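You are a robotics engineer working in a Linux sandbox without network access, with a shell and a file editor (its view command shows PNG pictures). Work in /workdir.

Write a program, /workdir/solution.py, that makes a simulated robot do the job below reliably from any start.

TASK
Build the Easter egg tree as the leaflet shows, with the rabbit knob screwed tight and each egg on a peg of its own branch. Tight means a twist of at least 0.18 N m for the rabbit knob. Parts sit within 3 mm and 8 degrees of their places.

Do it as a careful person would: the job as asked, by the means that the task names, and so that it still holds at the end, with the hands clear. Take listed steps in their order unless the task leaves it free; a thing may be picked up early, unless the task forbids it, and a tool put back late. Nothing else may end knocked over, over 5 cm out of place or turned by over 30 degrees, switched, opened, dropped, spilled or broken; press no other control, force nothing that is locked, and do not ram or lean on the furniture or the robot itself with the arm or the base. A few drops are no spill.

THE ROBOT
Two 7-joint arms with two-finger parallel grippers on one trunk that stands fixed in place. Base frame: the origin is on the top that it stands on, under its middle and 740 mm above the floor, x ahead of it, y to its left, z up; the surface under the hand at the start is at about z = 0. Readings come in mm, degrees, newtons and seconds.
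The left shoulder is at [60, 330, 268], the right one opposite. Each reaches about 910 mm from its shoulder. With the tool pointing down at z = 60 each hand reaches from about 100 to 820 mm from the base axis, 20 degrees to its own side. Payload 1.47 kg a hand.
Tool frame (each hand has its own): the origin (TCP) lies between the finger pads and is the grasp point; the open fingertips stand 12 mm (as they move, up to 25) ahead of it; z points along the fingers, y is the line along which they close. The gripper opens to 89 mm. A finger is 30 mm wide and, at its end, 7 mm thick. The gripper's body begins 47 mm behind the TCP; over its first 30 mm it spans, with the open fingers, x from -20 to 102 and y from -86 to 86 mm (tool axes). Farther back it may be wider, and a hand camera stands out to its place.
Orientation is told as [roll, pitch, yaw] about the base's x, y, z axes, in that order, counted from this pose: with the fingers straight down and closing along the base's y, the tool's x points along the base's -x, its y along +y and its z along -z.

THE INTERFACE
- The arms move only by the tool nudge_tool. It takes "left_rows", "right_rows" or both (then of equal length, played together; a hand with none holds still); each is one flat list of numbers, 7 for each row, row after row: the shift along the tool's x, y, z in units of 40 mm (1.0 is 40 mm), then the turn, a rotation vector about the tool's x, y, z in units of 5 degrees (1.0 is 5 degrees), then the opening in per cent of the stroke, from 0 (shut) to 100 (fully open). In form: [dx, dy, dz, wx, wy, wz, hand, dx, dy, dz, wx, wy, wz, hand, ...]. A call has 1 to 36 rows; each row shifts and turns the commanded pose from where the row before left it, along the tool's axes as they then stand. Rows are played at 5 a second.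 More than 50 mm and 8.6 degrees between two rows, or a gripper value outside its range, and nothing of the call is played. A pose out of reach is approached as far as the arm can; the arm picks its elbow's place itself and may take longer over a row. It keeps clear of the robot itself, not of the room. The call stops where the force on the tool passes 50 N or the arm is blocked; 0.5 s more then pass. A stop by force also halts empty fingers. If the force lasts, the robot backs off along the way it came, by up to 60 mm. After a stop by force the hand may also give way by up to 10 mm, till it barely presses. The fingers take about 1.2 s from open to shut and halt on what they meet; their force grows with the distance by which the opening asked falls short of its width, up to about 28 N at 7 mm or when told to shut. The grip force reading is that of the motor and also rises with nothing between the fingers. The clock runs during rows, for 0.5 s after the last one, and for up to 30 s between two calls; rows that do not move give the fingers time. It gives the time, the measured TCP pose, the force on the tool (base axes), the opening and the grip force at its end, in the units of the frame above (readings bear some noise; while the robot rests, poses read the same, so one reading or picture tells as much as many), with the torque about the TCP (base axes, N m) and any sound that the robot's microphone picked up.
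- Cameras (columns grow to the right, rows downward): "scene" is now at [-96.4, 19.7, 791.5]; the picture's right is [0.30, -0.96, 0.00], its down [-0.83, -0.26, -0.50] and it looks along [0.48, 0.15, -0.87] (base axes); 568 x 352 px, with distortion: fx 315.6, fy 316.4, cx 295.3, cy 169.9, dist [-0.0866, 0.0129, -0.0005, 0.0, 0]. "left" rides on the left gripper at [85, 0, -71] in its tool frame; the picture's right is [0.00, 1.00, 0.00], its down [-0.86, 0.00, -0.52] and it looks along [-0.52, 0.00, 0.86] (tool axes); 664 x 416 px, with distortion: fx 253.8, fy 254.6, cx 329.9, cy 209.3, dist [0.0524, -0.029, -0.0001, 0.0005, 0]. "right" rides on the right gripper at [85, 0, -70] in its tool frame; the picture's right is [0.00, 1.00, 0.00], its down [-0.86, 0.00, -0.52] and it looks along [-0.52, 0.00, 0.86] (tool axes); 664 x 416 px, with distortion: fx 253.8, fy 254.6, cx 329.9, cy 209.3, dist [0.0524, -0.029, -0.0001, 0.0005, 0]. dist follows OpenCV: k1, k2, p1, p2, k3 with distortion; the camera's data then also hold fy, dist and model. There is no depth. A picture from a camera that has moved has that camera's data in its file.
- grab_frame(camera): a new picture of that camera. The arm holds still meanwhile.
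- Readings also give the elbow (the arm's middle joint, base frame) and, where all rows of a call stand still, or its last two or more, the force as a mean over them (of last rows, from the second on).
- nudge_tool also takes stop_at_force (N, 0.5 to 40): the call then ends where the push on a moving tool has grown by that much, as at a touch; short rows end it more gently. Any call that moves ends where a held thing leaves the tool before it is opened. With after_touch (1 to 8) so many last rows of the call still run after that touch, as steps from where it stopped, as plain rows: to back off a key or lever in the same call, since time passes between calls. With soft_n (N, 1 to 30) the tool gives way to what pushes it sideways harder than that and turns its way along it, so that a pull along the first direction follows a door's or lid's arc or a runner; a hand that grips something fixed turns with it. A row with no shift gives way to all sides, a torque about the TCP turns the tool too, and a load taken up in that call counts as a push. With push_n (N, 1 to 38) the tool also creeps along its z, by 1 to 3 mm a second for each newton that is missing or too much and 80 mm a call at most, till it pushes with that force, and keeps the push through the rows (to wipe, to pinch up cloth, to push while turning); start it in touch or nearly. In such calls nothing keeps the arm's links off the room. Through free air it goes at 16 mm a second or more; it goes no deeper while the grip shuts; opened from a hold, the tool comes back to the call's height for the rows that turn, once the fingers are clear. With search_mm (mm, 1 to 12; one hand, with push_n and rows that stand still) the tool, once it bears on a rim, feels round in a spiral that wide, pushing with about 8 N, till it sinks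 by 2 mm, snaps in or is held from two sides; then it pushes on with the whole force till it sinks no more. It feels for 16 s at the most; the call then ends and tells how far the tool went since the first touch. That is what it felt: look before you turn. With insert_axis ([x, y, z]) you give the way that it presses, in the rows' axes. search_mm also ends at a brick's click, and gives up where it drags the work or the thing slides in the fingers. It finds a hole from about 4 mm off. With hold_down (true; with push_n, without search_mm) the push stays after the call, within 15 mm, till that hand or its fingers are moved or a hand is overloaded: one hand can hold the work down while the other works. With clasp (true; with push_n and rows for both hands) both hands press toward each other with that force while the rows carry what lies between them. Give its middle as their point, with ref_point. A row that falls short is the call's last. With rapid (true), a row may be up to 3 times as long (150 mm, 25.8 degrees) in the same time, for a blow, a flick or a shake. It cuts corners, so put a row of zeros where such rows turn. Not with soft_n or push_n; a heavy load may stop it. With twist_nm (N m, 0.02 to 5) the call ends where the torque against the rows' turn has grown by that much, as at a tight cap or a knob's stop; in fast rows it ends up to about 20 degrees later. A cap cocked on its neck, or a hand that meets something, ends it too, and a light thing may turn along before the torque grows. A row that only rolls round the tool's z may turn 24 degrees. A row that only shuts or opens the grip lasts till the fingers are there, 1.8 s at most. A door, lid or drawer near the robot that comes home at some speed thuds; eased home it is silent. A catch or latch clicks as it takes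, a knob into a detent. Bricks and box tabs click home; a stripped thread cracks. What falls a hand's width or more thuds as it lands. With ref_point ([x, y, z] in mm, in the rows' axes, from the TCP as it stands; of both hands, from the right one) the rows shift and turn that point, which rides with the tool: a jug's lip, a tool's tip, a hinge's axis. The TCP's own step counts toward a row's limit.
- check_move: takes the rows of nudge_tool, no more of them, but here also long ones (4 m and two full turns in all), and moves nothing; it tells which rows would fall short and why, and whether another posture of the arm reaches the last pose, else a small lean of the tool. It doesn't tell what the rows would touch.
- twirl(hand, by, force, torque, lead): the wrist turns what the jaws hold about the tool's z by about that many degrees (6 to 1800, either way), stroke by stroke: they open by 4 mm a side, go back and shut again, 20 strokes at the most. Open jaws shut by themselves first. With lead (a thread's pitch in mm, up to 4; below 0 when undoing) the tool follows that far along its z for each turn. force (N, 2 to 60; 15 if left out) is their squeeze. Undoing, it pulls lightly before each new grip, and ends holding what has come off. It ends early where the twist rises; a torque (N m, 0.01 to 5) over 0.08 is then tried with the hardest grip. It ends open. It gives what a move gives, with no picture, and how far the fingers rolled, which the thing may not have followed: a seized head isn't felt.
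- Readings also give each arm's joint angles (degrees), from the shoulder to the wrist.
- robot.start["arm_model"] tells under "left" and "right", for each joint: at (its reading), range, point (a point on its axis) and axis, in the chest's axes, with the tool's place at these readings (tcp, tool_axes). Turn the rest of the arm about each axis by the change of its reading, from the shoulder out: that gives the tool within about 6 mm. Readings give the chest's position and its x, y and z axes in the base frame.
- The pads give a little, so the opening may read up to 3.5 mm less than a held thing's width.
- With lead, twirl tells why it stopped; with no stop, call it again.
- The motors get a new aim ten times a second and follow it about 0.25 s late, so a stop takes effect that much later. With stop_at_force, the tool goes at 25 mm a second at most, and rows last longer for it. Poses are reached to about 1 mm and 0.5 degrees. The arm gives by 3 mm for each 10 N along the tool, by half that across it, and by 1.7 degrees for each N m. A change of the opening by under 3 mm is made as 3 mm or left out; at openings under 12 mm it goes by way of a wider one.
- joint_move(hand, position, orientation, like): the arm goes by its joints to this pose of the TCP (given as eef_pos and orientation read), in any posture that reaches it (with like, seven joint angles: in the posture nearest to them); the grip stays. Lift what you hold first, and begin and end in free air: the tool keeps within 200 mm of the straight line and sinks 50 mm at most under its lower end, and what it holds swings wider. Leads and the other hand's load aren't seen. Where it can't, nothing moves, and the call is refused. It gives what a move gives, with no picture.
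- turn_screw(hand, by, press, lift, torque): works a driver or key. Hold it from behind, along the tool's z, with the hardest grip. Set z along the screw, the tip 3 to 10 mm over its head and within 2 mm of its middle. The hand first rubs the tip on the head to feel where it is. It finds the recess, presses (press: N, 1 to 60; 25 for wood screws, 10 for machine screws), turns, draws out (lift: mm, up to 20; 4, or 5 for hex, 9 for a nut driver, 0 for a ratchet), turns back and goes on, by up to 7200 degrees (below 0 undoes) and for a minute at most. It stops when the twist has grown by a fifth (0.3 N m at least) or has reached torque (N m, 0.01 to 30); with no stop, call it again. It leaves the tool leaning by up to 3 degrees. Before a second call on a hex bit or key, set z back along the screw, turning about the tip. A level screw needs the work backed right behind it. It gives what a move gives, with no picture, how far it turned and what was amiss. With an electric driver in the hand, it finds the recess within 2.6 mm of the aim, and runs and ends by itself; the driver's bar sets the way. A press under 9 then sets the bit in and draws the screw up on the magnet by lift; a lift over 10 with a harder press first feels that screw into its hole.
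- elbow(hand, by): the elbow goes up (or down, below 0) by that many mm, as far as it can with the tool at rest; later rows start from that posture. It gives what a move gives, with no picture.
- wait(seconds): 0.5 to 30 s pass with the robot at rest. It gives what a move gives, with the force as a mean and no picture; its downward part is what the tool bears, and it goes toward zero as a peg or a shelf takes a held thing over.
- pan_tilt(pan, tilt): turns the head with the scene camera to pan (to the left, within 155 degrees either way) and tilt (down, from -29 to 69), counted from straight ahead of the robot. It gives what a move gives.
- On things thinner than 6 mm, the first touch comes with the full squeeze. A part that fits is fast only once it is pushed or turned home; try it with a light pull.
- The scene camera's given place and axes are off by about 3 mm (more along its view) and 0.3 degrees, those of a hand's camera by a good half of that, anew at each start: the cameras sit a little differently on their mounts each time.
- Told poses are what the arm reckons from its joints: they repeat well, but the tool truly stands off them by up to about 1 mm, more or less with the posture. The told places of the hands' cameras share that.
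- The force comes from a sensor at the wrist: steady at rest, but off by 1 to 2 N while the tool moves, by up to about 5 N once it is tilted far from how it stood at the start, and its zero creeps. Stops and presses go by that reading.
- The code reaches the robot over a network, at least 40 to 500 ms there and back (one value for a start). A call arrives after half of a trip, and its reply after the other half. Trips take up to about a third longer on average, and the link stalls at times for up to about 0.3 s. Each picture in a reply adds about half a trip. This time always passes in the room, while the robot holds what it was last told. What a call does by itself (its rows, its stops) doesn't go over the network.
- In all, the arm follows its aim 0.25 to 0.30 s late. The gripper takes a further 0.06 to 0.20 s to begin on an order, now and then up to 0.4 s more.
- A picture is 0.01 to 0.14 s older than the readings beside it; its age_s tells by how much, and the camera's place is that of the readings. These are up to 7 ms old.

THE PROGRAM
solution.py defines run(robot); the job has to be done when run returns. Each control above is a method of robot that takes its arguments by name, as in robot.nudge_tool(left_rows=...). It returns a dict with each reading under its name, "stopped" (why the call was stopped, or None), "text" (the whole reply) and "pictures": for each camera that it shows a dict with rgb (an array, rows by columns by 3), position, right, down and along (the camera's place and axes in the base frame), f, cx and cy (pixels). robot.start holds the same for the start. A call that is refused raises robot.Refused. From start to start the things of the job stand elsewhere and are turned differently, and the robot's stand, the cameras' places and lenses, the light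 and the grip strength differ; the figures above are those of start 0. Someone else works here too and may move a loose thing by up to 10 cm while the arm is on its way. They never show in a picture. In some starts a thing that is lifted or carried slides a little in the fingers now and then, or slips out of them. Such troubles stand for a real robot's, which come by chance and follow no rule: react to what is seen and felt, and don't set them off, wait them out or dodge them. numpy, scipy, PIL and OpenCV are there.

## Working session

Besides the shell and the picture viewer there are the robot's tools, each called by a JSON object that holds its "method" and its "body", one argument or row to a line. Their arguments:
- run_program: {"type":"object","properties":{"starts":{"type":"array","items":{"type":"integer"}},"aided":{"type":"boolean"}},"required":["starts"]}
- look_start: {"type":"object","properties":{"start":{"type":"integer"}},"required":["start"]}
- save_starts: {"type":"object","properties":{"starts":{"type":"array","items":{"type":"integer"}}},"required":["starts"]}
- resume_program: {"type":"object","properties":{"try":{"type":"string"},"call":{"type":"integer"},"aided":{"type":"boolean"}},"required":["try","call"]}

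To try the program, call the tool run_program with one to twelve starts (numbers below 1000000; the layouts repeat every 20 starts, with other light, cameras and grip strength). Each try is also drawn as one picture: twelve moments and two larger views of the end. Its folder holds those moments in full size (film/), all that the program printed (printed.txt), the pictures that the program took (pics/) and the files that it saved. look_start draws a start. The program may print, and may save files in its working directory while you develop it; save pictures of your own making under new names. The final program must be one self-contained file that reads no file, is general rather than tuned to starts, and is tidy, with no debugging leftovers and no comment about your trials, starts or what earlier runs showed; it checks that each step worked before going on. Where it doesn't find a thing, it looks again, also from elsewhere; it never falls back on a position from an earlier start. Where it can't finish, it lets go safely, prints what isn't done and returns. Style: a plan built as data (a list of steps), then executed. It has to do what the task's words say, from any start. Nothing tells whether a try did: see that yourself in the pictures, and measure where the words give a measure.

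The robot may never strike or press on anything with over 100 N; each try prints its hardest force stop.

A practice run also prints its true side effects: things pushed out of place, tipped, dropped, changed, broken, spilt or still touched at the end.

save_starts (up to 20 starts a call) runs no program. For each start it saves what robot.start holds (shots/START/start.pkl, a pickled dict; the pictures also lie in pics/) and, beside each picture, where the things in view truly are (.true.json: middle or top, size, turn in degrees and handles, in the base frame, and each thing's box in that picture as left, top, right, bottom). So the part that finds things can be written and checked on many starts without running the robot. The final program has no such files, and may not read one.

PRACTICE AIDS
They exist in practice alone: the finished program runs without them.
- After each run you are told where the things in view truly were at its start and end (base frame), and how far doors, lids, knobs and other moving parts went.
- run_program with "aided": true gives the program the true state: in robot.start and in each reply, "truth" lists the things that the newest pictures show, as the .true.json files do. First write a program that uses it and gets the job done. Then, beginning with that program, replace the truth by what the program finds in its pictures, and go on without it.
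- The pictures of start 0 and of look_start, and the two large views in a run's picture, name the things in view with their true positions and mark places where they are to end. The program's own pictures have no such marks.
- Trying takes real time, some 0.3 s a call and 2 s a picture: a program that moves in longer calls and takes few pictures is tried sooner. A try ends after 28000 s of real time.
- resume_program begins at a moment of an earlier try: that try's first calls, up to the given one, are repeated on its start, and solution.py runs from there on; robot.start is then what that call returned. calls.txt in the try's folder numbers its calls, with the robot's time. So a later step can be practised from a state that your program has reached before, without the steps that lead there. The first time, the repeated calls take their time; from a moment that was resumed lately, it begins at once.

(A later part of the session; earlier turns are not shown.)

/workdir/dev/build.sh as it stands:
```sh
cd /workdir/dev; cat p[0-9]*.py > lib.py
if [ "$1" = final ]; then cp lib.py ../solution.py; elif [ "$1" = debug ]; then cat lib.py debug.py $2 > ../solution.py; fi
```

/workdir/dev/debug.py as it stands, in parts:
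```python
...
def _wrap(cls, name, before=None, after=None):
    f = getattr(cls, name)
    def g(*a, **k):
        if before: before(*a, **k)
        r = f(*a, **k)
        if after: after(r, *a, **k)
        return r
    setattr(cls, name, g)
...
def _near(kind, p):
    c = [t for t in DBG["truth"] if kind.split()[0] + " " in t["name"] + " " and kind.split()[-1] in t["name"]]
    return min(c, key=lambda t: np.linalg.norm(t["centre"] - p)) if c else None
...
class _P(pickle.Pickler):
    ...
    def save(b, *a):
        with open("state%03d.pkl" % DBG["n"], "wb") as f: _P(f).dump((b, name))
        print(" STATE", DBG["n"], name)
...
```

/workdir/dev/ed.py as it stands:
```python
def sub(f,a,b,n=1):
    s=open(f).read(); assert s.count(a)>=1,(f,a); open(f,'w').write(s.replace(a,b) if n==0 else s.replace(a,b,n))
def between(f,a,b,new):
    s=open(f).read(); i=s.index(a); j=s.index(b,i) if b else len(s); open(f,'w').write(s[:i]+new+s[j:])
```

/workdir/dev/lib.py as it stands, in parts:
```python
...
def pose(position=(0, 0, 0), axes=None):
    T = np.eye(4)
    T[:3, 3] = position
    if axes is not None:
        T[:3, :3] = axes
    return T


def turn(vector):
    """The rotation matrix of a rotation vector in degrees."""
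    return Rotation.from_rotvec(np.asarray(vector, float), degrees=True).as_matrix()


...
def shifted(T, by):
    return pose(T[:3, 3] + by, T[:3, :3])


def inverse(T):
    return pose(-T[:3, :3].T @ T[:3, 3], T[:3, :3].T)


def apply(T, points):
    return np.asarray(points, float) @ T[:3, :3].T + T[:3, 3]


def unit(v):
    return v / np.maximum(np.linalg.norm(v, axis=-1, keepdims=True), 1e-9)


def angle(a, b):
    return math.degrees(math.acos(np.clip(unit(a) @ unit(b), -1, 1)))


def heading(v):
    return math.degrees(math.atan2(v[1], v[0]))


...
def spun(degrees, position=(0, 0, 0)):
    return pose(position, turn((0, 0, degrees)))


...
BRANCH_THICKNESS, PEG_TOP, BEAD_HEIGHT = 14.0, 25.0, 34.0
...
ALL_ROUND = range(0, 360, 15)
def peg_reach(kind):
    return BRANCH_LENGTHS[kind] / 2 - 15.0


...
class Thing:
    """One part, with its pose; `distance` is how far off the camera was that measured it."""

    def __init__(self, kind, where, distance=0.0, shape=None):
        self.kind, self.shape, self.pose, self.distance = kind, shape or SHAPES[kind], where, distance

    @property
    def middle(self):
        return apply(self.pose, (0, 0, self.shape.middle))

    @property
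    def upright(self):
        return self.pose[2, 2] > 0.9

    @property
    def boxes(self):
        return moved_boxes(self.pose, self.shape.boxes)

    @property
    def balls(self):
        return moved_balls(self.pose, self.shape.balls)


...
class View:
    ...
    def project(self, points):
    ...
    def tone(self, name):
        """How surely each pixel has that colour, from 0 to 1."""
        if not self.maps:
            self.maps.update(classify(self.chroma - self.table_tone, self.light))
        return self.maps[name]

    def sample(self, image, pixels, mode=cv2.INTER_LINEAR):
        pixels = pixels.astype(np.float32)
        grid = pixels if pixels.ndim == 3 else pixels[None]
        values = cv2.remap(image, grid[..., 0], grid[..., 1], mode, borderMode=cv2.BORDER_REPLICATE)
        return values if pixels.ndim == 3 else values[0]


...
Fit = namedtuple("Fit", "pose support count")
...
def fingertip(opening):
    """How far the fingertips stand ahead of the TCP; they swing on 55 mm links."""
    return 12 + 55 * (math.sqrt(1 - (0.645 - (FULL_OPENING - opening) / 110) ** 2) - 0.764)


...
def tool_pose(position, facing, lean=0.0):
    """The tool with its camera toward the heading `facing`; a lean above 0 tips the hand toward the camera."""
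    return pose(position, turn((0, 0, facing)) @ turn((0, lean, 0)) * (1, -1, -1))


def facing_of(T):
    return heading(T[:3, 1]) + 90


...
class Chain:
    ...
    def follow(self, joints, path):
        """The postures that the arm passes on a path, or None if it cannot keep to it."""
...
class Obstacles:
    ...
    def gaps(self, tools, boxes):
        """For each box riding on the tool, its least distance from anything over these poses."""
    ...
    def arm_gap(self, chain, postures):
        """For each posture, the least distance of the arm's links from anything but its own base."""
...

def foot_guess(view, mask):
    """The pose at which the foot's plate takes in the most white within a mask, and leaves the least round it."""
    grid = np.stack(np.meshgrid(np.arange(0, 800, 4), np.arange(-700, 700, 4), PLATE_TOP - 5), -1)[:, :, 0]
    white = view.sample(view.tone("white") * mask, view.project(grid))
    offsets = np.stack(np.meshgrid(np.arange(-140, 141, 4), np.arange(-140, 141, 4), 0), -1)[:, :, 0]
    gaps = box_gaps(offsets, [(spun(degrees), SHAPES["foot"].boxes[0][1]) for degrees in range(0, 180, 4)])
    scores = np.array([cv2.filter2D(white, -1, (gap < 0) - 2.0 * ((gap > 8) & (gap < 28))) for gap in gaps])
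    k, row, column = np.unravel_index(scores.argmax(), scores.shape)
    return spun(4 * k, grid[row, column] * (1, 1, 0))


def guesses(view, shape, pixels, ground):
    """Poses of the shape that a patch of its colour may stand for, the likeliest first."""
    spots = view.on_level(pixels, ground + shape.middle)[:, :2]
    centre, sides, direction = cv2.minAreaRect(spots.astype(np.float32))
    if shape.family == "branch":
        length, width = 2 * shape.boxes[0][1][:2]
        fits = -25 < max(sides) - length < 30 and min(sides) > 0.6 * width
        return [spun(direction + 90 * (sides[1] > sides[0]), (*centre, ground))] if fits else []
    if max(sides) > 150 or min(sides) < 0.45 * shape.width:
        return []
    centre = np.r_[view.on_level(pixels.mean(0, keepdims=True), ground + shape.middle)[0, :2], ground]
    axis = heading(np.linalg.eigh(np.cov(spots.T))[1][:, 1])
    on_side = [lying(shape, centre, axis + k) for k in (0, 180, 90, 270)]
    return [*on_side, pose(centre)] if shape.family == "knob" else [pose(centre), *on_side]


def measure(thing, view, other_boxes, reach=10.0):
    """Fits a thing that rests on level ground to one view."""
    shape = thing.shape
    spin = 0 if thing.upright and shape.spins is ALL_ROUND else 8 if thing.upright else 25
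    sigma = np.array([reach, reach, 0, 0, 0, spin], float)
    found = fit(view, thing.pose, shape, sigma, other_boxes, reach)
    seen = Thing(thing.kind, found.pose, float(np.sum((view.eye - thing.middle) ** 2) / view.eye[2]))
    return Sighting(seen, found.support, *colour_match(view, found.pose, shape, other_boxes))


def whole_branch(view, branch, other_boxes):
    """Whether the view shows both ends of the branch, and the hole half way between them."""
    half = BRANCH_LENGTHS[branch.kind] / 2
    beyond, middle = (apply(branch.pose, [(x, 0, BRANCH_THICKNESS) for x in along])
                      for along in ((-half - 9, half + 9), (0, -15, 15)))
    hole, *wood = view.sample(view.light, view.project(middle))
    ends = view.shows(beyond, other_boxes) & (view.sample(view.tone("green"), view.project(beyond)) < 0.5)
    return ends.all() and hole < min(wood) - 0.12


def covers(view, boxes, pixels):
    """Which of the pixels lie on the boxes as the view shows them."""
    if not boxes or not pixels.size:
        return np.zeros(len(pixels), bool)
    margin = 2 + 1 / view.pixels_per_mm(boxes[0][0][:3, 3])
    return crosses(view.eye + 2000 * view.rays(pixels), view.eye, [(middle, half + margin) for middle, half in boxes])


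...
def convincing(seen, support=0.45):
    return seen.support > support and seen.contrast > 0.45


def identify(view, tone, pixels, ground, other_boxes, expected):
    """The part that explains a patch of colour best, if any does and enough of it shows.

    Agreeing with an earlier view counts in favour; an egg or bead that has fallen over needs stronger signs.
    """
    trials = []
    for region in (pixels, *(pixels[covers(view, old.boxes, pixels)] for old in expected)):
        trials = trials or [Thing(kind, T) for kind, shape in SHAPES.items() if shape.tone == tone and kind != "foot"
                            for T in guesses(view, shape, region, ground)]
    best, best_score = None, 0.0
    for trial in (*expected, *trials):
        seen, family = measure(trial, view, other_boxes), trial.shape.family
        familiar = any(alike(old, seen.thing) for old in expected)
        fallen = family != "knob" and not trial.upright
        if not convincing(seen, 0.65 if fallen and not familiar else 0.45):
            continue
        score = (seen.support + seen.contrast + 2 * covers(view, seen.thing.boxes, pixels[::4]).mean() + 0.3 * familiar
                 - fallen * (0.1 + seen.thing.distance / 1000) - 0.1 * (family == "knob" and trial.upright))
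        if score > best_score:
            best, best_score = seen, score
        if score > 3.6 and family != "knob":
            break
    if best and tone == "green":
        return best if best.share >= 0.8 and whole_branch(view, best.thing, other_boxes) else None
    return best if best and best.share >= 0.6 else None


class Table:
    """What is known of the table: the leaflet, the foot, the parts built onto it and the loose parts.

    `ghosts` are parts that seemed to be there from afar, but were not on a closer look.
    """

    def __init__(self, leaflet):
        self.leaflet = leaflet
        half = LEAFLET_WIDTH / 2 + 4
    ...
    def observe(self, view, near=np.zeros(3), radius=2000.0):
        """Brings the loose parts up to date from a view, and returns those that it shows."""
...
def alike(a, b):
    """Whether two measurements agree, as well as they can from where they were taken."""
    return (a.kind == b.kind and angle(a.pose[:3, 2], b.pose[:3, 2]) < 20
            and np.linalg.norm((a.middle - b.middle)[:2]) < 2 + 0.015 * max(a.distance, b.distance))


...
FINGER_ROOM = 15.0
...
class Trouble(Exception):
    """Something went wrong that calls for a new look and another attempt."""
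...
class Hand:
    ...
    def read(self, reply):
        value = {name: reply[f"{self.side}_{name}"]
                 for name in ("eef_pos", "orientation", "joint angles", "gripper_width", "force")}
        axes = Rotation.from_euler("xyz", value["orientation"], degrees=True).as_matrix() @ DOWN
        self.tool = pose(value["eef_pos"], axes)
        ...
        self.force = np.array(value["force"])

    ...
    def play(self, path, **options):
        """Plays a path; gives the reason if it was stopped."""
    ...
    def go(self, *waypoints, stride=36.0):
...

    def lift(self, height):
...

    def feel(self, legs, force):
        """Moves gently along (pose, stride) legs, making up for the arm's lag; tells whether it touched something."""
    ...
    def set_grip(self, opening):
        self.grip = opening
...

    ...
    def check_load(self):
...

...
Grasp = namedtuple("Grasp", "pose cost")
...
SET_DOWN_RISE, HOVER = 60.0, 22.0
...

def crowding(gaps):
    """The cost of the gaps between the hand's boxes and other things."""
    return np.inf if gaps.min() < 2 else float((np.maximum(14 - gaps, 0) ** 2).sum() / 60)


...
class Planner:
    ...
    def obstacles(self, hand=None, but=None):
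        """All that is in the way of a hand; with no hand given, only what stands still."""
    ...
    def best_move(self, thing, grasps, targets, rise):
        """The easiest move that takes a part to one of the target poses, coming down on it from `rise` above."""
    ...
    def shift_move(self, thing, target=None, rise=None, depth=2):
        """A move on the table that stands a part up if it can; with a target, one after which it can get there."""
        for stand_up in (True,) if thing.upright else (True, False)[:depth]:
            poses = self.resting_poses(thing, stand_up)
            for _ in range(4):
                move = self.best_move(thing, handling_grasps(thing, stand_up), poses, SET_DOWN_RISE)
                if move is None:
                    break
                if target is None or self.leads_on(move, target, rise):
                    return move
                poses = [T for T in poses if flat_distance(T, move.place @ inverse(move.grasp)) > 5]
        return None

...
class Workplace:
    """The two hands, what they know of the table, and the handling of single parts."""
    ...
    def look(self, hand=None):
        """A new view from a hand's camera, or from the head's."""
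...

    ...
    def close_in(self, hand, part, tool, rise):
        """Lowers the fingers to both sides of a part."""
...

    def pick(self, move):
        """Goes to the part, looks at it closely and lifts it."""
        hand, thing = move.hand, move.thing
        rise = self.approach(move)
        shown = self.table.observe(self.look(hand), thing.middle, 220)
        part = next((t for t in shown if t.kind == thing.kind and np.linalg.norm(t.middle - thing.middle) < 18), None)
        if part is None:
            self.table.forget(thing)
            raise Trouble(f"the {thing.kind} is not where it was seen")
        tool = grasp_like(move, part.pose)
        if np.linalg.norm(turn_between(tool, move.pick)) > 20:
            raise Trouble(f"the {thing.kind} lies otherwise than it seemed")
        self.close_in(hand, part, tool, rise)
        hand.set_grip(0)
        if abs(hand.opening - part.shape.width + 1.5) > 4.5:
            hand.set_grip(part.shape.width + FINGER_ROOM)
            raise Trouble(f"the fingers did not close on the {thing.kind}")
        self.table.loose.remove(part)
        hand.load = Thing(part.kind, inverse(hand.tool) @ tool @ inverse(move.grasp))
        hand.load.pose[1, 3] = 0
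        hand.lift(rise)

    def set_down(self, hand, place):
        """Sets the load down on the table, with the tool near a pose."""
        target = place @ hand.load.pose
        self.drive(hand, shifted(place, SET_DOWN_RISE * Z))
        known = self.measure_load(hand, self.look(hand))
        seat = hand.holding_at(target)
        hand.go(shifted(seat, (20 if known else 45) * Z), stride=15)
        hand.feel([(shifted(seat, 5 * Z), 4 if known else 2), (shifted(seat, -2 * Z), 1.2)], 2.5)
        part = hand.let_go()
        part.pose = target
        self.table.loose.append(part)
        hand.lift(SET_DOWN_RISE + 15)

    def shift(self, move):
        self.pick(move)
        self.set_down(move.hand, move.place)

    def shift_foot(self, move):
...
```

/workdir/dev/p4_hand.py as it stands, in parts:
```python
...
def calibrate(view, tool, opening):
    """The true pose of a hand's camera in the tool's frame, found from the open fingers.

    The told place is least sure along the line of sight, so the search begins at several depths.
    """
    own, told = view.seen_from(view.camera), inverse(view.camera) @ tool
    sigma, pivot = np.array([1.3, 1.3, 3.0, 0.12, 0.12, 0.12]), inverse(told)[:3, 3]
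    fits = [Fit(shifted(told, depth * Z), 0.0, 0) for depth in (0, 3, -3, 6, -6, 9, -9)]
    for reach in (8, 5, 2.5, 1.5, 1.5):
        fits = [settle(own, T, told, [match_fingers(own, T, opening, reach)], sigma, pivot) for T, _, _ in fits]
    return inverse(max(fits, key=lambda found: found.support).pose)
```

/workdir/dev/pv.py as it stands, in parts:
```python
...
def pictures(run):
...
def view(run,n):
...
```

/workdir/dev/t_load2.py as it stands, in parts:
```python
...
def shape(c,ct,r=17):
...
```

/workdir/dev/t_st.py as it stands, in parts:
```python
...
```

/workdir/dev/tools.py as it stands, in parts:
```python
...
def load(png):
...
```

```bash
cd /workdir/dev; cat > /tmp/e.py <<'E'
from ed import *
sub('p4_hand.py', "so the search begins at several depths.", "so the search begins at several places.")
sub('p4_hand.py', "    fits = [Fit(shifted(told, depth * Z), 0.0, 0) for depth in (0, 3, -3, 6, -6, 9, -9)]\n",
"    fits = [Fit(shifted(told, by), 0.0, 0) for by in itertools.product((0, 3, -3), (0, 3, -3), (0, 4, -4, 8, -8))]\n")
sub('p4_hand.py', "for reach in (8, 5, 2.5, 1.5, 1.5):", "for reach in (6, 4, 2.5, 1.5, 1.5):")
E
PYTHONPATH=.:$PYTHONPATH python3 /tmp/e.py; sh build.sh; (OMP_NUM_THREADS=1 python3 t_cal3.py > /tmp/cal.txt 2>&1 &) ; grep -v "^   seen\|^      lag" ../runs/027_start45/log.txt | sed -n '/PICK #434/,$p' | cut -c1-300;  grep -v "^   seen\|^      lag" ../runs/027_start48/log.txt | grep -B22 -A12 "slipped out" | cut -c1-260; grep -B6 -A1 "REFUSED" ../runs/027_start48/log.txt ../runs/027_start50/log.txt | grep -v "lag\|seen"| cut -c22-300
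```

```text
 PICK #434 t=1115 rabbit knob [ 430. -110.   16.] right c=5.2 off=-18 lean=-55 roll=28>1 J3=-41 aside=60 to [225. 248.  30.]
  #435 t=1120 nudge r n=12  p=[431.0, -109.5, 359.8] o=[0.2, -0.1, -119.7] F=[0.1, 0.5, 0.4] M=[-0.08, 0.01, -0.01] w=46.9 q=[20, -9, 10, 105, 1, 84, -31] 
  #436 t=1122 joint r n=0  p=[438.7, -96.6, 360.4] o=[0.0, 0.2, -120.2] F=[-0.3, 0.2, 0.4] M=[-0.02, -0.05, -0.01] w=46.9 q=[71, -8, -36, 102, -5, 84, -24] 
  #437 t=1125 nudge r n=13  p=[437.0, -96.2, 91.7] o=[-0.1, -35.0, -120.1] F=[0.1, -0.2, 1.3] M=[0.09, -0.04, -0.03] w=46.9 q=[65, 35, -33, 99, 3, 83, -29] 
  #438 t=1127 nudge r n=2  p=[437.0, -96.3, 91.8] o=[-0.1, -35.0, -120.1] F=[0.1, -0.2, 1.3] M=[0.09, -0.03, -0.03] w=88.4 q=[65, 35, -33, 99, 3, 83, -29] 
  #439 picture right
  #440 t=1130 nudge r n=4  p=[435.4, -91.0, 71.9] o=[-0.1, -35.0, -119.4] F=[0.0, -0.1, 1.4] M=[0.09, -0.06, -0.01] w=46.5 q=[66, 38, -33, 99, 4, 81, -29] 
  #441 t=1132 nudge r n=9 {'stop_at_force': 5} p=[436.4, -90.4, 32.8] o=[-0.1, -35.0, -119.4] F=[0.2, -0.4, 1.7] M=[0.16, -0.04, -0.04] w=46.5 q=[65, 42, -31, 99, 6, 76, -29] 
  #442 t=1134 nudge r n=2  p=[436.4, -90.5, 32.9] o=[-0.1, -35.0, -119.4] F=[0.0, -0.4, 1.9] M=[0.19, -0.08, -0.03] w=30.7 q=[65, 42, -31, 99, 6, 76, -29] 
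  #443 t=1136 nudge r n=4  p=[437.0, -90.2, 91.9] o=[-0.1, -35.0, -119.4] F=[0.4, -0.4, 0.8] M=[0.1, 0.01, -0.06] w=30.7 q=[66, 36, -32, 98, 3, 83, -29] 
Setback in step 'screw on rabbit knob': there is no clear way for the right hand
 STATE 443 recover
  #444 picture right
  #445 t=1142 nudge r n=19  p=[438.2, -125.4, 90.2] o=[-0.3, 54.9, -60.2] F=[-1.3, 2.0, 1.2] M=[-0.26, -0.17, -0.01] w=30.7 q=[32, 26, -30, 120, 59, 83, -152] 
  #446 picture right
 L #446 load s=0.88 n=50 k=1 moved [ 0.6  0.1  1.3 -0.   1.  -0. ] err None None
  #447 t=1144 nudge r n=4  p=[440.1, -124.9, 57.9] o=[0.0, 54.6, -59.7] F=[-3.3, 2.3, 18.6] M=[-0.1, 0.07, -0.02] w=30.7 q=[31, 31, -28, 119, 61, 82, -155] 
Setback in step 'screw on rabbit knob': the right hand did not arrive: out of reach
 STATE 447 recover
  #448 picture right
  #449 t=1148 nudge r n=6  p=[437.1, -126.4, 83.3] o=[-0.4, 53.0, -60.6] F=[-1.3, 1.5, 1.4] M=[-0.24, -0.17, -0.04] w=30.7 q=[32, 26, -29, 121, 58, 81, -151] 
Setback in step 'screw on rabbit knob': the right hand did not arrive: out of reach
  #450 t=1150 nudge r n=6  p=[438.8, -125.6, 90.7] o=[-0.7, 53.7, -60.3] F=[-1.7, 2.0, 1.1] M=[-0.26, -0.19, -0.03] w=30.7 q=[32, 26, -28, 120, 58, 82, -151] 
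  #451 picture right
 L #451 load s=0.82 n=52 k=1 moved [ 3.1  0.2 -1.9  0.  -0.   0. ] err None None
  #452 t=1152 nudge r n=4  p=[440.3, -125.9, 53.7] o=[0.0, 54.7, -59.6] F=[-3.6, 0.5, 17.8] M=[-0.06, 0.16, 0.02] w=31.4 q=[31, 32, -28, 118, 61, 82, -156] 
While standing back: the right hand did not arrive: out of reach
  #453 t=1154 nudge r n=22 {'stop_at_force': 3} p=[439.5, -126.5, 52.0] o=[-0.3, 54.4, -59.9] F=[-1.4, 1.5, 1.2] M=[-0.24, -0.19, -0.03] w=30.7 q=[31, 32, -28, 119, 61, 82, -155] stopped in row 2 (right hand): TOUCH
  #454 t=1155 nudge r n=2  p=[439.0, -126.1, 53.0] o=[-0.7, 54.1, -60.2] F=[-1.2, 1.7, 1.4] M=[-0.24, -0.16, -0.02] w=46.9 q=[32, 32, -28, 119, 61, 81, -155] 
  #455 t=1157 nudge r n=3  p=[439.4, -125.8, 83.3] o=[-0.6, 54.0, -60.1] F=[-1.1, 1.7, 1.2] M=[-0.21, -0.13, 0.0] w=46.9 q=[32, 27, -29, 120, 59, 82, -152] 
  #456 t=1158 nudge r n=3  p=[439.0, -124.8, 113.2] o=[-0.7, 54.0, -60.1] F=[-1.5, 1.6, 1.1] M=[-0.2, -0.16, -0.04] w=46.9 q=[32, 23, -29, 120, 56, 84, -148] 
  #457 t=1162 nudge r n=16  p=[436.9, -121.1, 361.5] o=[-0.5, -0.7, -59.7] F=[-0.4, 0.4, 0.3] M=[-0.05, -0.07, -0.01] w=46.9 q=[46, -9, -15, 104, -3, 85, -89] 
  #458 t=1165 joint r n=0  p=[275.1, -702.9, 390.3] o=[-0.1, -0.2, 119.9] F=[-0.2, 0.1, 0.5] M=[-0.01, -0.04, -0.01] w=46.9 q=[-58, -8, -2, 99, 0, 89, 0] 
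Not done: screw on rabbit knob; put on pink egg; put on pink egg; put on blue egg; put on blue egg; put on yellow egg; put on yellow egg; put on purple egg; put on purple egg; inspect
  #153 t=399 nudge r n=31 {'stop_at_force': 6} p=[297.5, 186.0, 183.8] o=[0.0, 0.2, -151.3] F=[0.1, 0.3, -0.3] M=[-0.02, 0.04, -0.02] w=33.1 q=[44, 22, 25, 97, -10, 62, 43] 
 D #153 home [0.3 0.3 0.6] free
  #154 t=400 nudge r n=2  p=[297.5, 186.0, 183.8] o=[-0.1, 0.2, -151.3] F=[0.0, 0.3, -0.6] M=[-0.03, 0.03, -0.02] w=48.3 q=[44, 22, 25, 97, -10, 62, 43] 
  #155 t=402 nudge r n=6  p=[297.6, 185.4, 280.5] o=[-0.1, 0.2, -151.3] F=[0.0, 0.1, -0.5] M=[0.01, 0.01, -0.03] w=48.3 q=[45, 19, 26, 86, -8, 77, 42] 
  #156 picture right
 C #156 bead s=0.92 n=75 k=1 colour 0.94 contrast 0.90 share 0.98 dz 0.5
Done: put on bead
 STATE 156 put_on
 PICK #156 t=402 shortest branch [461. 479.   7.] left c=5.1 off=0 lean=-0 roll=-44>-45 J3=0 aside=60 to [298. 186. 211.]
  #157 t=405 nudge r n=8  p=[286.5, 161.2, 361.5] o=[0.1, 0.0, -151.3] F=[-0.2, 0.3, -0.5] M=[-0.02, -0.01, -0.04] w=48.3 q=[44, 15, 26, 78, -7, 89, 41] 
  #158 t=408 joint r n=0  p=[274.5, -702.5, 390.4] o=[-0.1, 0.0, 119.7] F=[-0.1, 0.2, -0.6] M=[-0.01, 0.0, -0.03] w=48.3 q=[-57, -8, -3, 99, 0, 89, 0] 
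  #159 t=411 joint l n=0  p=[460.4, 478.9, 360.8] o=[-0.1, -0.1, 156.4] F=[-0.3, -0.1, 0.3] M=[0.02, -0.04, -0.01] w=42.9 q=[-21, -10, 1, 106, 0, 84, -44] 
  #160 t=415 nudge l n=13  p=[461.3, 477.7, 96.1] o=[0.1, 0.1, 156.5] F=[0.2, 0.0, 0.4] M=[0.01, 0.04, 0.0] w=42.9 q=[-20, 4, 0, 136, 0, 40, -44] 
  #161 t=417 nudge l n=2  p=[461.2, 477.8, 96.1] o=[0.1, 0.1, 156.5] F=[0.0, 0.0, 0.3] M=[0.0, 0.0, -0.01] w=88.5 q=[-20, 4, 0, 136, 0, 40, -44] 
  #162 picture left
  #163 t=420 nudge l n=4  p=[462.3, 476.7, 76.0] o=[0.0, 0.1, 156.6] F=[0.0, -0.2, 0.5] M=[0.03, -0.01, -0.01] w=43.3 q=[-20, 7, 0, 137, 0, 36, -44] 
  #164 t=423 nudge l n=11 {'stop_at_force': 5} p=[461.6, 478.1, 26.0] o=[0.1, 0.0, 156.1] F=[0.1, -0.3, 0.5] M=[0.04, 0.01, -0.01] w=43.3 q=[-20, 14, 0, 138, 0, 28, -44] 
  #165 t=425 nudge l n=2  p=[461.7, 478.3, 26.4] o=[0.0, 0.1, 156.1] F=[0.6, 0.5, 1.6] M=[0.06, 0.01, 0.0] w=28.1 q=[-20, 14, 0, 138, 0, 28, -44] 
  #166 t=426 nudge l n=5  p=[461.1, 478.2, 95.9] o=[0.1, 0.1, 156.1] F=[0.2, -0.1, -0.1] M=[0.02, 0.04, -0.01] w=28.1 q=[-20, 4, 0, 136, 0, 40, -44] 
  #167 t=428 nudge l n=20  p=[460.3, 462.9, 231.0] o=[0.0, -0.1, 154.1] F=[0.3, 0.1, 0.6] M=[-0.02, 0.07, -0.03] w=0.0 q=[-18, -9, 0, 126, 0, 63, -44] stopped in row 6 (left hand): the held thing left the tool; the commanded pose is now the measured one
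* #167 stopped in row 6 (left hand): the held thing left the tool; the commanded pose is now the measured one
  #168 t=430 nudge l n=2  p=[460.7, 462.6, 231.4] o=[0.1, -0.1, 154.0] F=[0.2, -0.2, 0.4] M=[0.04, 0.03, -0.02] w=42.6 q=[-18, -9, 0, 126, 0, 63, -44] 
Setback in step 'put on shortest branch': the shortest branch slipped out of the left hand
 STATE 168 recover
  #169 picture left
 C #169 shortest branch none colour 0.00 contrast 0.00 share 0.00 dz 0.0
  #170 t=434 nudge l n=9  p=[461.1, 462.8, 358.9] o=[0.1, -0.1, 154.0] F=[0.0, -0.1, 0.1] M=[0.01, 0.03, -0.01] w=42.6 q=[-18, -10, 0, 107, 0, 84, -44] 
  #171 t=436 joint l n=0  p=[274.3, 703.4, 389.6] o=[0.0, 0.1, -119.7] F=[0.2, -0.3, 0.2] M=[0.05, 0.06, -0.01] w=42.6 q=[-59, -8, -1, 99, 0, 89, 0] 
  #172 t=437 pan_t r n=0 {'pan': 0, 'tilt': 62} p=[274.5, -702.5, 390.4] o=[-0.1, 0.0, 119.8] F=[-0.2, 0.3, -0.8] M=[-0.02, -0.02, -0.03] w=48.3 q=[-56, -8, -3, 99, 0, 89, 0] 
  #173 picture scene
  #174 t=441 joint l n=0  p=[382.3, 260.9, 359.6] o=[-0.1, 0.0, 168.0] F=[0.5, -0.3, 0.4] M=[0.04, 0.09, 0.0] w=42.6 q=[12, -28, 0, 122, 0, 86, 0] 
  #175 picture left
  #176 t=445 joint l n=0  p=[275.0, 702.4, 390.0] o=[0.1, 0.1, -119.9] F=[0.1, -0.2, 0.3] M=[0.03, 0.02, 0.01] w=42.6 q=[-59, -8, -1, 99, 0, 89, 0] 
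  #177 t=448 joint r n=0  p=[382.4, -260.7, 359.8] o=[0.0, -0.1, -168.0] F=[0.0, 0.0, -0.4] M=[0.03, 0.01, -0.03] w=48.3 q=[12, -28, 0, 122, 0, 86, 0] 
  #178 picture right
og.txt- STATE 97 recover
og.txt-  #98 picture left
og.txt- C #98 bead none colour 0.00 contrast 0.00 share 0.00 dz 0.0
og.txt-  #99 t=266 nudge l n=18  p=[241.0, -172.2, 360.7] o=[-0.3, -0.2, -30.6] F=[0.4, -0.1, -0.1] M=[0.02, 0.07, -0.01] w=88.5 q=[66, 12, 5, 81, -1, 87, -140] 
og.txt:  #100 joint_move REFUSED it found no way there; nothing moved
og.txt-Setback in step 'put on bead': joint_move was refused: it found no way there; nothing moved

og.txt-  #19 t=57 joint l n=0  p=[274.2, 702.3, 390.1] o=[-0.1, 0.0, -119.9] F=[-0.2, -0.3, 0.0] M=[0.06, -0.03, 0.0] w=47.3 q=[-59, -8, -1, 99, 0, 89, 0] 
og.txt-  #20 t=58 pan_t r n=0 {'pan': 0, 'tilt': 62} p=[274.8, -702.2, 390.3] o=[0.0, 0.0, 119.9] F=[0.1, 0.2, 0.0] M=[-0.03, 0.02, 0.01] w=88.7 q=[-59, -8, -1, 99, 0, 89, 0] 
og.txt-  #21 picture scene
og.txt- STATE 21 make_room
og.txt- PICK #21 t=58 rabbit knob [186.  71.  16.] left c=9.8 off=-18 lean=-55 roll=-18>78 J3=0 aside=60 to [480. 422.  30.]
og.txt:  #22 joint_move REFUSED it found no way there; nothing moved
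og.txt-Setback in step 'make room': joint_move was refused: it found no way there; nothing moved
```

```bash
cd /workdir/dev; python3 - <<'E'
from pv import *
rows=[]
for run,ns in (('027_start45',(439,446)),('027_start48',(169,175))):
    rows.append(np.hstack([(255*(view(run,n)[0].rgb/255)**.7).astype(np.uint8)[::-1,::-1] for n in ns]))
Image.fromarray(np.vstack(rows)).save('/workdir/pics/z.png')
v,tb,s=view('027_start45',446);print(tb.leaflet,s['load'][1],s['tool']@s['load'][1])
E
cat /tmp/cal.txt
```

```text
[530. -40.   0.] [[  0.6  -0.    0.8 -14.8]
 [  0.   -1.   -0.    0. ]
 [  0.8   0.   -0.6  31.3]
 [  0.    0.    0.    1. ]] [[  -0.5   -0.9    0.   429.5]
 [   0.9   -0.5    0.  -110.6]
 [   0.     0.     1.    60.1]
 [   0.     0.     0.     1. ]]
```

View /workdir/pics/z.png

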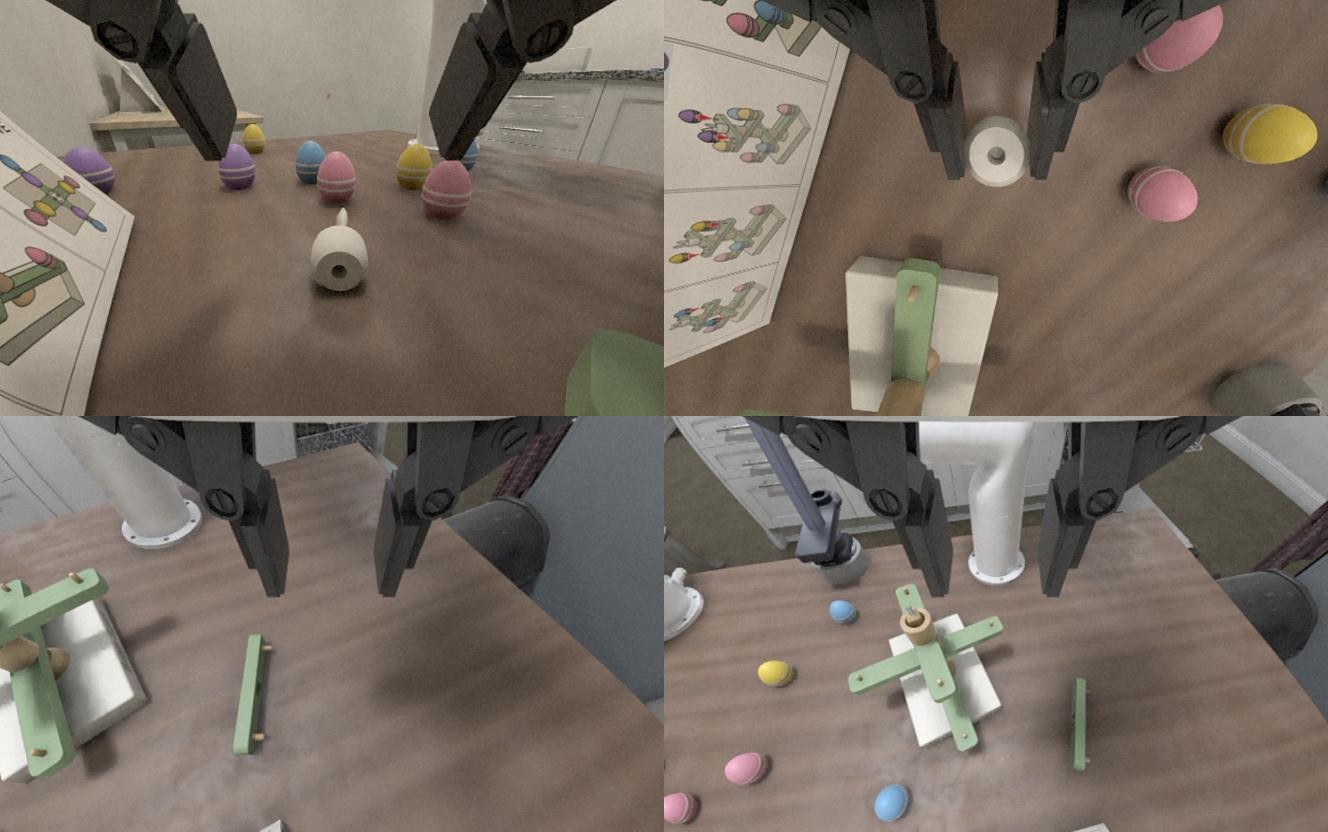

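```bash
cd /workdir/dev; cat /tmp/cal.txt; python3 - <<'E'
from pv import *
np.set_printoptions(suppress=True,precision=2,linewidth=200)
run='027_start45'
d,ps=pictures(run)
for n in [k for k in ps if 400<k<447]:
    v,tb,s=view(run,n)
    print(n,s['side'],[(t.middle.round(),round(heading(t.pose[:3,2])),t.upright,round(t.distance)) for t in tb.loose if 'knob' in t.kind], s['load'] and round(heading((s['tool']@s['load'][1])[:3,2])), s['tool'] is not None and round(facing_of(s['tool'])))
rows=[]
ns=[k for k in ps if 409<k<436 and view(run,k)[2]['side']!='scene']
print(ns)
ims=[(255*(view(run,n)[0].rgb/255)**.7).astype(np.uint8)[::-1,::-1][100:,150:500] for n in ns]
Image.fromarray(np.hstack(ims)).save('/workdir/pics/z.png')
E
```

```text
401 right [] None -40
404 left [] None -10
407 right [] None 10
410 left [] None 150
415 right [(array([ 449., -153.,   16.]), 49, np.False_, 1055)] None 49
416 right [(array([ 452., -157.,   16.]), 29, np.False_, 207)] None 49
420 scene [(array([ 452., -157.,   16.]), 27, np.False_, 209)] None False
424 right [(array([ 452., -157.,   16.]), 27, np.False_, 209)] None 27
430 right [] 60 60
439 right [(array([ 430., -110.,   16.]), 60, np.False_, 300)] None 60
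444 right [] 61 61
446 right [] 30 120
[410, 415, 416, 424, 430]
```

View /workdir/pics/z.png

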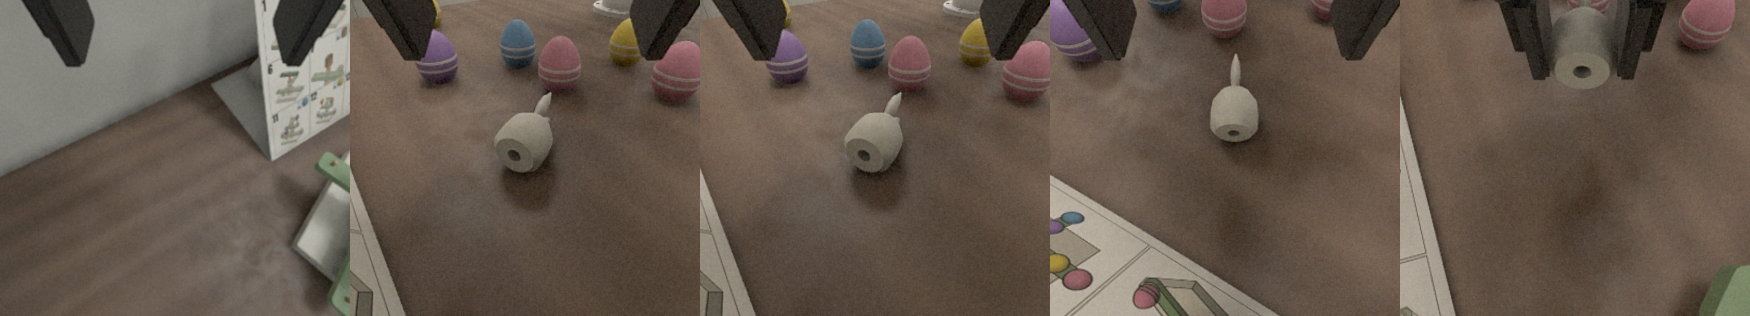

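```bash
cd /workdir/dev; cat /tmp/cal.txt; cat t_reg.py; cat > /tmp/e.py <<'E'
from ed import *
# --- ears
sub('p6_find.py', '''def covers(view, boxes, pixels):''', '''def ears_shown(view, knob, pixels):
    """How surely a patch shows ears beside the knob's body, at the end where they belong."""
    body, ears = (covers(view, [b], pixels) for b in knob.boxes)
    return min(1.0, 12 * (ears & ~body).mean())


def covers(view, boxes, pixels):''')
between('p6_find.py', '    best, best_score = None, 0.0', 'class Table:', '''    best, best_score = None, 0.0
    for trial in (*expected, *trials):
        seen, family = measure(trial, view, other_boxes), trial.shape.family
        familiar = any(alike(old, seen.thing) for old in expected)
        fallen = family != "knob" and not trial.upright
        if not convincing(seen, 0.65 if fallen and not familiar else 0.45):
            continue
        score = (seen.support + seen.contrast + 2 * covers(view, seen.thing.boxes, pixels[::4]).mean() + 0.3 * familiar
                 - fallen * (0.1 + seen.thing.distance / 1000))
        if family == "knob":
            score += 0.6 * ears_shown(view, seen.thing, pixels) - 0.1 * trial.upright
        if score > best_score:
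            best, best_score = seen, score
        if score > 3.6 and family != "knob":
            break
    if best and tone == "green":
        return best if best.share >= 0.8 and whole_branch(view, best.thing, other_boxes) else None
    return best if best and best.share >= 0.6 else None


''')
sub('p6_find.py', "an egg or bead that has fallen over needs", "a part that has fallen over needs")
# --- toppled branches
sub('p6_find.py', '''def foot_guess(''', '''def toppled(flat, roll):
    """The pose of a branch that has rolled over from a flat pose: onto its side, or farther onto its pegs."""
    return flat @ pose((0, 0, 14.3), turn((roll, 0, 0))) @ pose((0, 0, -BRANCH_THICKNESS / 2))


def foot_guess(''')
sub('p6_find.py', '''        fits = -25 < max(sides) - length < 30 and min(sides) > 0.6 * width
        return [spun(direction + 90 * (sides[1] > sides[0]), (*centre, ground))] if fits else []
''', '''        fits = -25 < max(sides) - length < 30 and min(sides) > 0.4 * width
        flat = spun(direction + 90 * (sides[1] > sides[0]), (*centre, ground))
        return [flat, *(toppled(flat, roll) for roll in (90, -90, 135, -135))] if fits else []
''')
sub('p6_find.py', "spin = 0 if thing.upright and shape.spins is ALL_ROUND else 8 if thing.upright else 25", "spin = 8 if shape.spins is not ALL_ROUND else 0 if thing.upright else 25")
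sub('p6_find.py', '"""Whether the view shows both ends of the branch, and the hole half way between them."""', '"""Whether the view shows both ends of the branch and, if it lies flat, the hole half way between them."""')
sub('p6_find.py', "return ends.all() and hole < min(wood) - 0.12", "return ends.all() and (hole < min(wood) - 0.12 or not branch.upright)")
sub('p2_parts.py', '''    @property
    def boxes(self):''', '''    @property
    def toppled(self):
        return self.shape.family == "branch" and not self.upright

    @property
    def boxes(self):''')
sub('p6_find.py', 'def toppled(flat, roll)', 'def rolled(flat, roll)'); sub('p6_find.py', 'toppled(flat, roll) for', 'rolled(flat, roll) for')
sub('p8_plan.py', '''def crowding(gaps):''', '''def straddles(branch):
    """The grasps that put the open fingers to both sides of a toppled branch."""
    poses = [(tool_pose(apply(branch.pose, (x, 0, 7)), heading(branch.pose[:3, 0]) + spin), abs(x) / 30)
             for x in (0, 25, -25, 50, -50) if abs(x) < peg_reach(branch.kind) - 22 for spin in (0, 180)]
    tips = pose((0, 0, 1 - fingertip(branch.shape.width + FINGER_ROOM)))
    return [Grasp(inverse(branch.pose) @ T @ tips, cost) for T, cost in poses]


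def sweep(branch):
    """The shifts by which straddling fingers tip a toppled branch back; they rise, lest it slide."""
    forward = -unit(branch.pose[:3, 2] * (1, 1, 0))
    return [far * forward + up * Z for far, up in ((8, 0), (30, 12), (44, 12))]


def crowding(gaps):''')
sub('p8_plan.py', '''        for stand_up in (True,) if thing.upright''', '''        if thing.toppled:
            return self.best_move(thing, straddles(thing), [shifted(thing.pose, sweep(thing)[-1])], SET_DOWN_RISE)
        for stand_up in (True,) if thing.upright''')
s = open('p90_cell.py').read()
s = s.replace('''    def pick(self, move):
        """Goes to the part, looks at it closely and lifts it."""
''', '''    def reach(self, move):
        """Goes to the part, looks at it closely and lowers the fingers round it; gives it, the grasp and its depth."""
''').replace('''        self.close_in(hand, part, tool, rise)
        hand.set_grip(0)
        if abs(hand.opening - part.shape.width + 1.5) > 4.5:
            hand.set_grip(part.shape.width + FINGER_ROOM)
            raise Trouble(f"the fingers did not close on the {thing.kind}")
''', '''        self.close_in(hand, part, tool, rise)
        return part, tool, rise

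    def pick(self, move):
        hand, (part, tool, rise) = move.hand, self.reach(move)
        hand.set_grip(0)
        if abs(hand.opening - part.shape.width + 1.5) > 4.5:
            hand.set_grip(part.shape.width + FINGER_ROOM)
            raise Trouble(f"the fingers did not close on the {part.kind}")
''').replace('''        hand.go(shifted(seat, (20 if known else 45) * Z), stride=15)
        hand.feel([(shifted(seat, 5 * Z), 4 if known else 2), (shifted(seat, -2 * Z), 1.2)], 2.5)
''', '''        hand.feel([(shifted(seat, 45 * Z), 5), (shifted(seat, 5 * Z), 4 if known else 2), (shifted(seat, -2 * Z), 1.2)], 2.5)
''').replace('''    def shift(self, move):
        self.pick(move)
        self.set_down(move.hand, move.place)
''', '''    def roll_back(self, move):
        """Tips a toppled branch toward its underside, and looks how it has come to lie."""
        hand, (part, tool, rise) = move.hand, self.reach(move)
        hand.feel([(shifted(tool, by), 3) for by in sweep(part)], 4)
        self.table.loose.remove(part)
        hand.lift(rise)
        self.table.observe(self.look(hand))

    def shift(self, move):
        if move.thing.toppled:
            self.roll_back(move)
        else:
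            self.pick(move)
            self.set_down(move.hand, move.place)
''').replace('''        hand.feel([(shifted(seat, 45 * Z), 5), (shifted(seat, 5 * Z), 4 if known else 2), (shifted(seat, -2 * Z), 1.2)], 2.5)
''', '''        legs = [(45, 5), (5, 4 if known else 2), (-2, 1.2)]
        hand.feel([(shifted(seat, height * Z), stride) for height, stride in legs], 2.5)
''')
open('p90_cell.py', 'w').write(s)
E
PYTHONPATH=.:$PYTHONPATH python3 /tmp/e.py; sh build.sh; cat > /tmp/t.py <<'E'
from pv import *
import lib
np.set_printoptions(suppress=True,precision=2,linewidth=200)
run='027_start48'
d,ps=pictures(run)
m0=lib.measure
for n in [k for k in ps if 168<k<215]:
    v,tb,s=view(run,n);out=[]
    def m(t,*a,**k):
        r=m0(t,*a,**k)
        if t.kind=='shortest branch': out.append('%d:%.2f/%.2f/%.2f'%(np.sign(t.pose[0,2]+t.pose[1,2])*angle(t.pose[:3,2],Z),r.support,r.contrast,r.share))
        return r
    lib.measure=m
    r=tb.observe(v)
    print(n,s['side'],[(t.middle.round(),t.pose[:3,2].round(1),round(t.distance)) for t in r if 'branch' in t.kind],*out)
print([t for t in s['truth'] if 'shortest' in t['name']])
E
PYTHONPATH=.:$PYTHONPATH python3 /tmp/t.py
```

```text
"""python3 t_reg.py pattern tones out: sightings in all saved views against what was known"""
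from t_slide import *
import multiprocessing as mp
def table_of(d):
    tb=Table(d['leaflet'])
    for i,(k,T,l) in enumerate(d['things']):
        if k=='foot': tb.foot=Thing(k,T,300)
        elif l: tb.loose.append(Thing(k,T,300))
        else: tb.built[i]=Thing(k,T)
    return tb
NAME={'egg tree foot':'foot','wooden bead':'bead'}
kind_of=lambda n:NAME.get(n,n.replace(' peg',''))
def one(f):
    run=f.rsplit('/',1)[0];n=int(f.split('/')[-1][1:4]);v,d=vload(run,n)
    if d['load'] or not any(l for k,T,l in d['things']): return []
    tb=table_of(d);out=[];tag=f'{run[-11:]}:{n} {d["side"][0]}'
    v.screens=v.screens+[b for y in (330,-330) for b in moved_boxes(pose((60,y,0)),BASE_BOXES)]
    col=tb.open_ground(v);f0=tb.foot and tb.foot.pose.copy()
    if tb.foot:
        tb.observe_foot(v,col)
        if separation(f0,tb.foot.pose)>4: out.append((tag,'foot',f'MOVED {separation(f0,tb.foot.pose):.0f}',0))
    found=tb.sightings(v,col,np.zeros(3),2000)
    truth=[t for t in d['truth'] if t['centre'][2]<35]
    for x in found:
        if x.kind=='foot' or tb.impossible(x): continue
        c=[t for t in truth if kind_of(t['name'])==x.kind and np.linalg.norm(x.middle[:2]-t['centre'][:2])<30]
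        k=[o for o in tb.loose if o.kind==x.kind and np.linalg.norm(x.middle-o.middle)<30]
        if c:
            up=c[0]['tilt']<20;e=np.linalg.norm(apply(x.pose,(0,0,x.shape.height/2))[:2]-c[0]['centre'][:2])
            out.append((tag,x.kind,'ok' if up==x.upright and e<4+x.distance/80 else f'WRONG up={x.upright} e={e:.0f}',round(x.distance)))
        elif k: out.append((tag,x.kind,'ok' if k[0].upright==x.upright else f'DIFFERS up={x.upright}',round(x.distance)))
        else: out.append((tag,x.kind,f'EXTRA {x.middle.round()} up={x.upright}',round(x.distance)))
    for o in tb.loose:
        dist=np.sum((v.eye-o.middle)**2)/v.eye[2]
        if not any(x.kind==o.kind and np.linalg.norm(x.middle-o.middle)<30 for x in found) and v.shows(corners(o.boxes).reshape(-1,3),tb.boxes(but=o)).mean()>.9:
            out.append((tag,o.kind,'MISS' if dist>400 else 'NEARMISS',round(dist)))
    return out
if __name__=='__main__':
    fs=sorted(f for p in sys.argv[1].split(',') for f in glob.glob(f'/workdir/runs/{p}*/v*.pkl'))
    with mp.Pool(2) as p: R=[r for rs in p.map(one,fs,8) for r in rs]
    open(sys.argv[2],'w').write('\n'.join(' '.join(map(str,r)) for r in R)+'\n')
    print(len(fs),sorted(Counter((r[1].split()[-1],r[2].split()[0]) for r in R).items()))
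169 left [(array([417., 381.,  14.]), array([-0.4, -0.9,  0. ]), 332)] 0:0.28/0.46/1.00 89:0.72/0.95/1.00 -89:0.80/0.94/1.00 135:0.63/0.55/1.00 -135:0.08/0.50/1.00
173 scene [] 0:0.51/0.99/1.00 89:0.89/1.00/1.00 -89:0.56/1.00/1.00 135:1.00/0.95/1.00 -135:0.52/0.47/1.00
175 left [(array([418., 382.,  14.]), array([0.4, 0.9, 0. ]), 454)] 0:0.34/0.52/1.00 89:0.97/1.00/1.00 -89:0.65/1.00/1.00 135:0.11/0.54/1.00 -135:0.58/0.66/1.00
178 right []
181 left [] 0:0.55/1.00/1.00 89:1.00/1.00/1.00 -89:0.77/1.00/1.00 135:0.62/1.00/1.00 -135:0.49/0.37/1.00
184 right []
187 left [(array([419., 381.,  14.]), array([0.4, 0.9, 0. ]), 455)] 0:0.46/0.52/1.00 89:0.83/0.91/1.00 -89:0.81/0.91/1.00 135:0.74/0.87/1.00 -135:0.08/0.46/1.00
190 right []
193 left []
196 right []
199 left []
202 right [] 0:0.58/0.91/1.00 89:1.00/1.00/1.00 -89:0.65/1.00/1.00 135:1.00/0.94/1.00 -135:0.24/0.55/1.00
205 left [] 0:0.47/0.99/1.00 89:0.90/0.99/1.00 -89:0.55/1.00/1.00 135:0.94/0.85/1.00 -135:0.62/0.38/1.00
208 right []
211 left [] 0:0.63/0.56/1.00 89:0.84/0.90/1.00 -89:0.80/0.90/1.00 135:0.32/0.89/1.00 -135:0.24/0.58/1.00
214 right []
[{'name': 'shortest branch', 'centre': [420.0, 387.0, 14.0], 'size': [130.0, 28.0, 25.0], 'yaw': -23.0, 'tilt': 90, 'foot_top_z': [0.0, 28.0]}]
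```

```bash
cd /workdir/dev; cat /tmp/cal.txt; cat > /tmp/e.py <<'E'
from ed import *
sub('p6_find.py', '''def covers(view, boxes, pixels):''', '''def pegs_shown(view, branch):
    """How surely there is bare wood where the branch's pegs belong."""
    pegs = apply(branch.pose, [(end * peg_reach(branch.kind), 0, z) for end in (1, -1) for z in (18, 22)])
    return view.sample(view.tone("wood"), view.project(pegs)).mean()


def covers(view, boxes, pixels):''')
sub('p6_find.py', '''            score += 0.6 * ears_shown(view, seen.thing, pixels) - 0.1 * trial.upright
''', '''            score += 0.6 * ears_shown(view, seen.thing, pixels) - 0.1 * trial.upright
        elif family == "branch":
            score += 0.5 * pegs_shown(view, seen.thing) - 0.4
''')
E
PYTHONPATH=.:$PYTHONPATH python3 /tmp/e.py; sh build.sh; PYTHONPATH=.:$PYTHONPATH python3 /tmp/t.py | grep -v "\[\]$" | head -4
cat > drop.py <<'E'

# ================= drop tests (development only)
_rng = np.random.default_rng(5)
DROPS = {"longest branch": 60, "long branch": -75, "short branch": 75, "shortest branch": -60, "bead": 50, "pink egg": 0, "yellow egg": 40}
WRONG = {"long branch", "short branch"}
def _after_pick(r, b, move):
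    h = move.hand; kind = h.load.kind
    if kind not in DROPS or move.place[2, 3] < 45: return
    tilt = DROPS.pop(kind); top = shifted(h.aim, (max(h.aim[2, 3], 140 if abs(tilt) > 45 else 120) - h.aim[2, 3]) * Z); h.go(top)
    for sign in (1, -1):
        path = [top @ pose(axes=turn((sign * a, 0, 0))) for a in np.linspace(0, tilt, 14)]
        q = h.chain.follow(h.joints, path)
        if q is not None and b.planner.obstacles(h).gaps(path, h.boxes()).min() > 8 and b.planner.obstacles(h).arm_gap(h.chain, q).min() > 0: break
    else: path = [top]
    h.play(path + [path[-1]]); h.set_grip(70); h.play(path[::-1] + [top]); h.set_grip(0)
    print("DROPPED", kind, len(path) > 1 and tilt)
    h.check_load()
_wrap(Workplace, "pick", None, _after_pick)
_roll = Workplace.roll_back
def _roll_back(b, move):
    global sweep
    right = sweep
    if move.thing.kind in WRONG and abs(move.thing.pose[2, 2]) < 0.3:
        WRONG.remove(move.thing.kind); sweep = lambda t: [v * (-1, -1, 1) for v in right(t)[:2]]; print("WRONG WAY", move.thing.kind)
    try: _roll(b, move)
    finally: sweep = right
    t = _near(move.thing.kind, move.thing.middle)
    print("ROLLED", move.thing.kind, round(angle(move.thing.pose[:3, 2], Z)), "->", t and t["tilt"], [round(angle(x.pose[:3, 2], Z)) for x in b.table.loose if x.kind == move.thing.kind])
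Workplace.roll_back = _roll_back
E
sh build.sh debug drop.py
```

```text
169 left [(array([419., 381.,  14.]), array([0.4, 0.9, 0. ]), 332)] 0:0.28/0.46/1.00 89:0.72/0.95/1.00 -89:0.80/0.94/1.00 135:0.63/0.55/1.00 -135:0.08/0.50/1.00
173 scene [] 0:0.51/0.99/1.00 89:0.89/1.00/1.00 -89:0.56/1.00/1.00 135:1.00/0.95/1.00 -135:0.52/0.47/1.00
175 left [(array([418., 382.,  14.]), array([0.4, 0.9, 0. ]), 454)] 0:0.34/0.52/1.00 89:0.97/1.00/1.00 -89:0.65/1.00/1.00 135:0.11/0.54/1.00 -135:0.58/0.66/1.00
181 left [] 0:0.55/1.00/1.00 89:1.00/1.00/1.00 -89:0.77/1.00/1.00 135:0.62/1.00/1.00 -135:0.49/0.37/1.00
```

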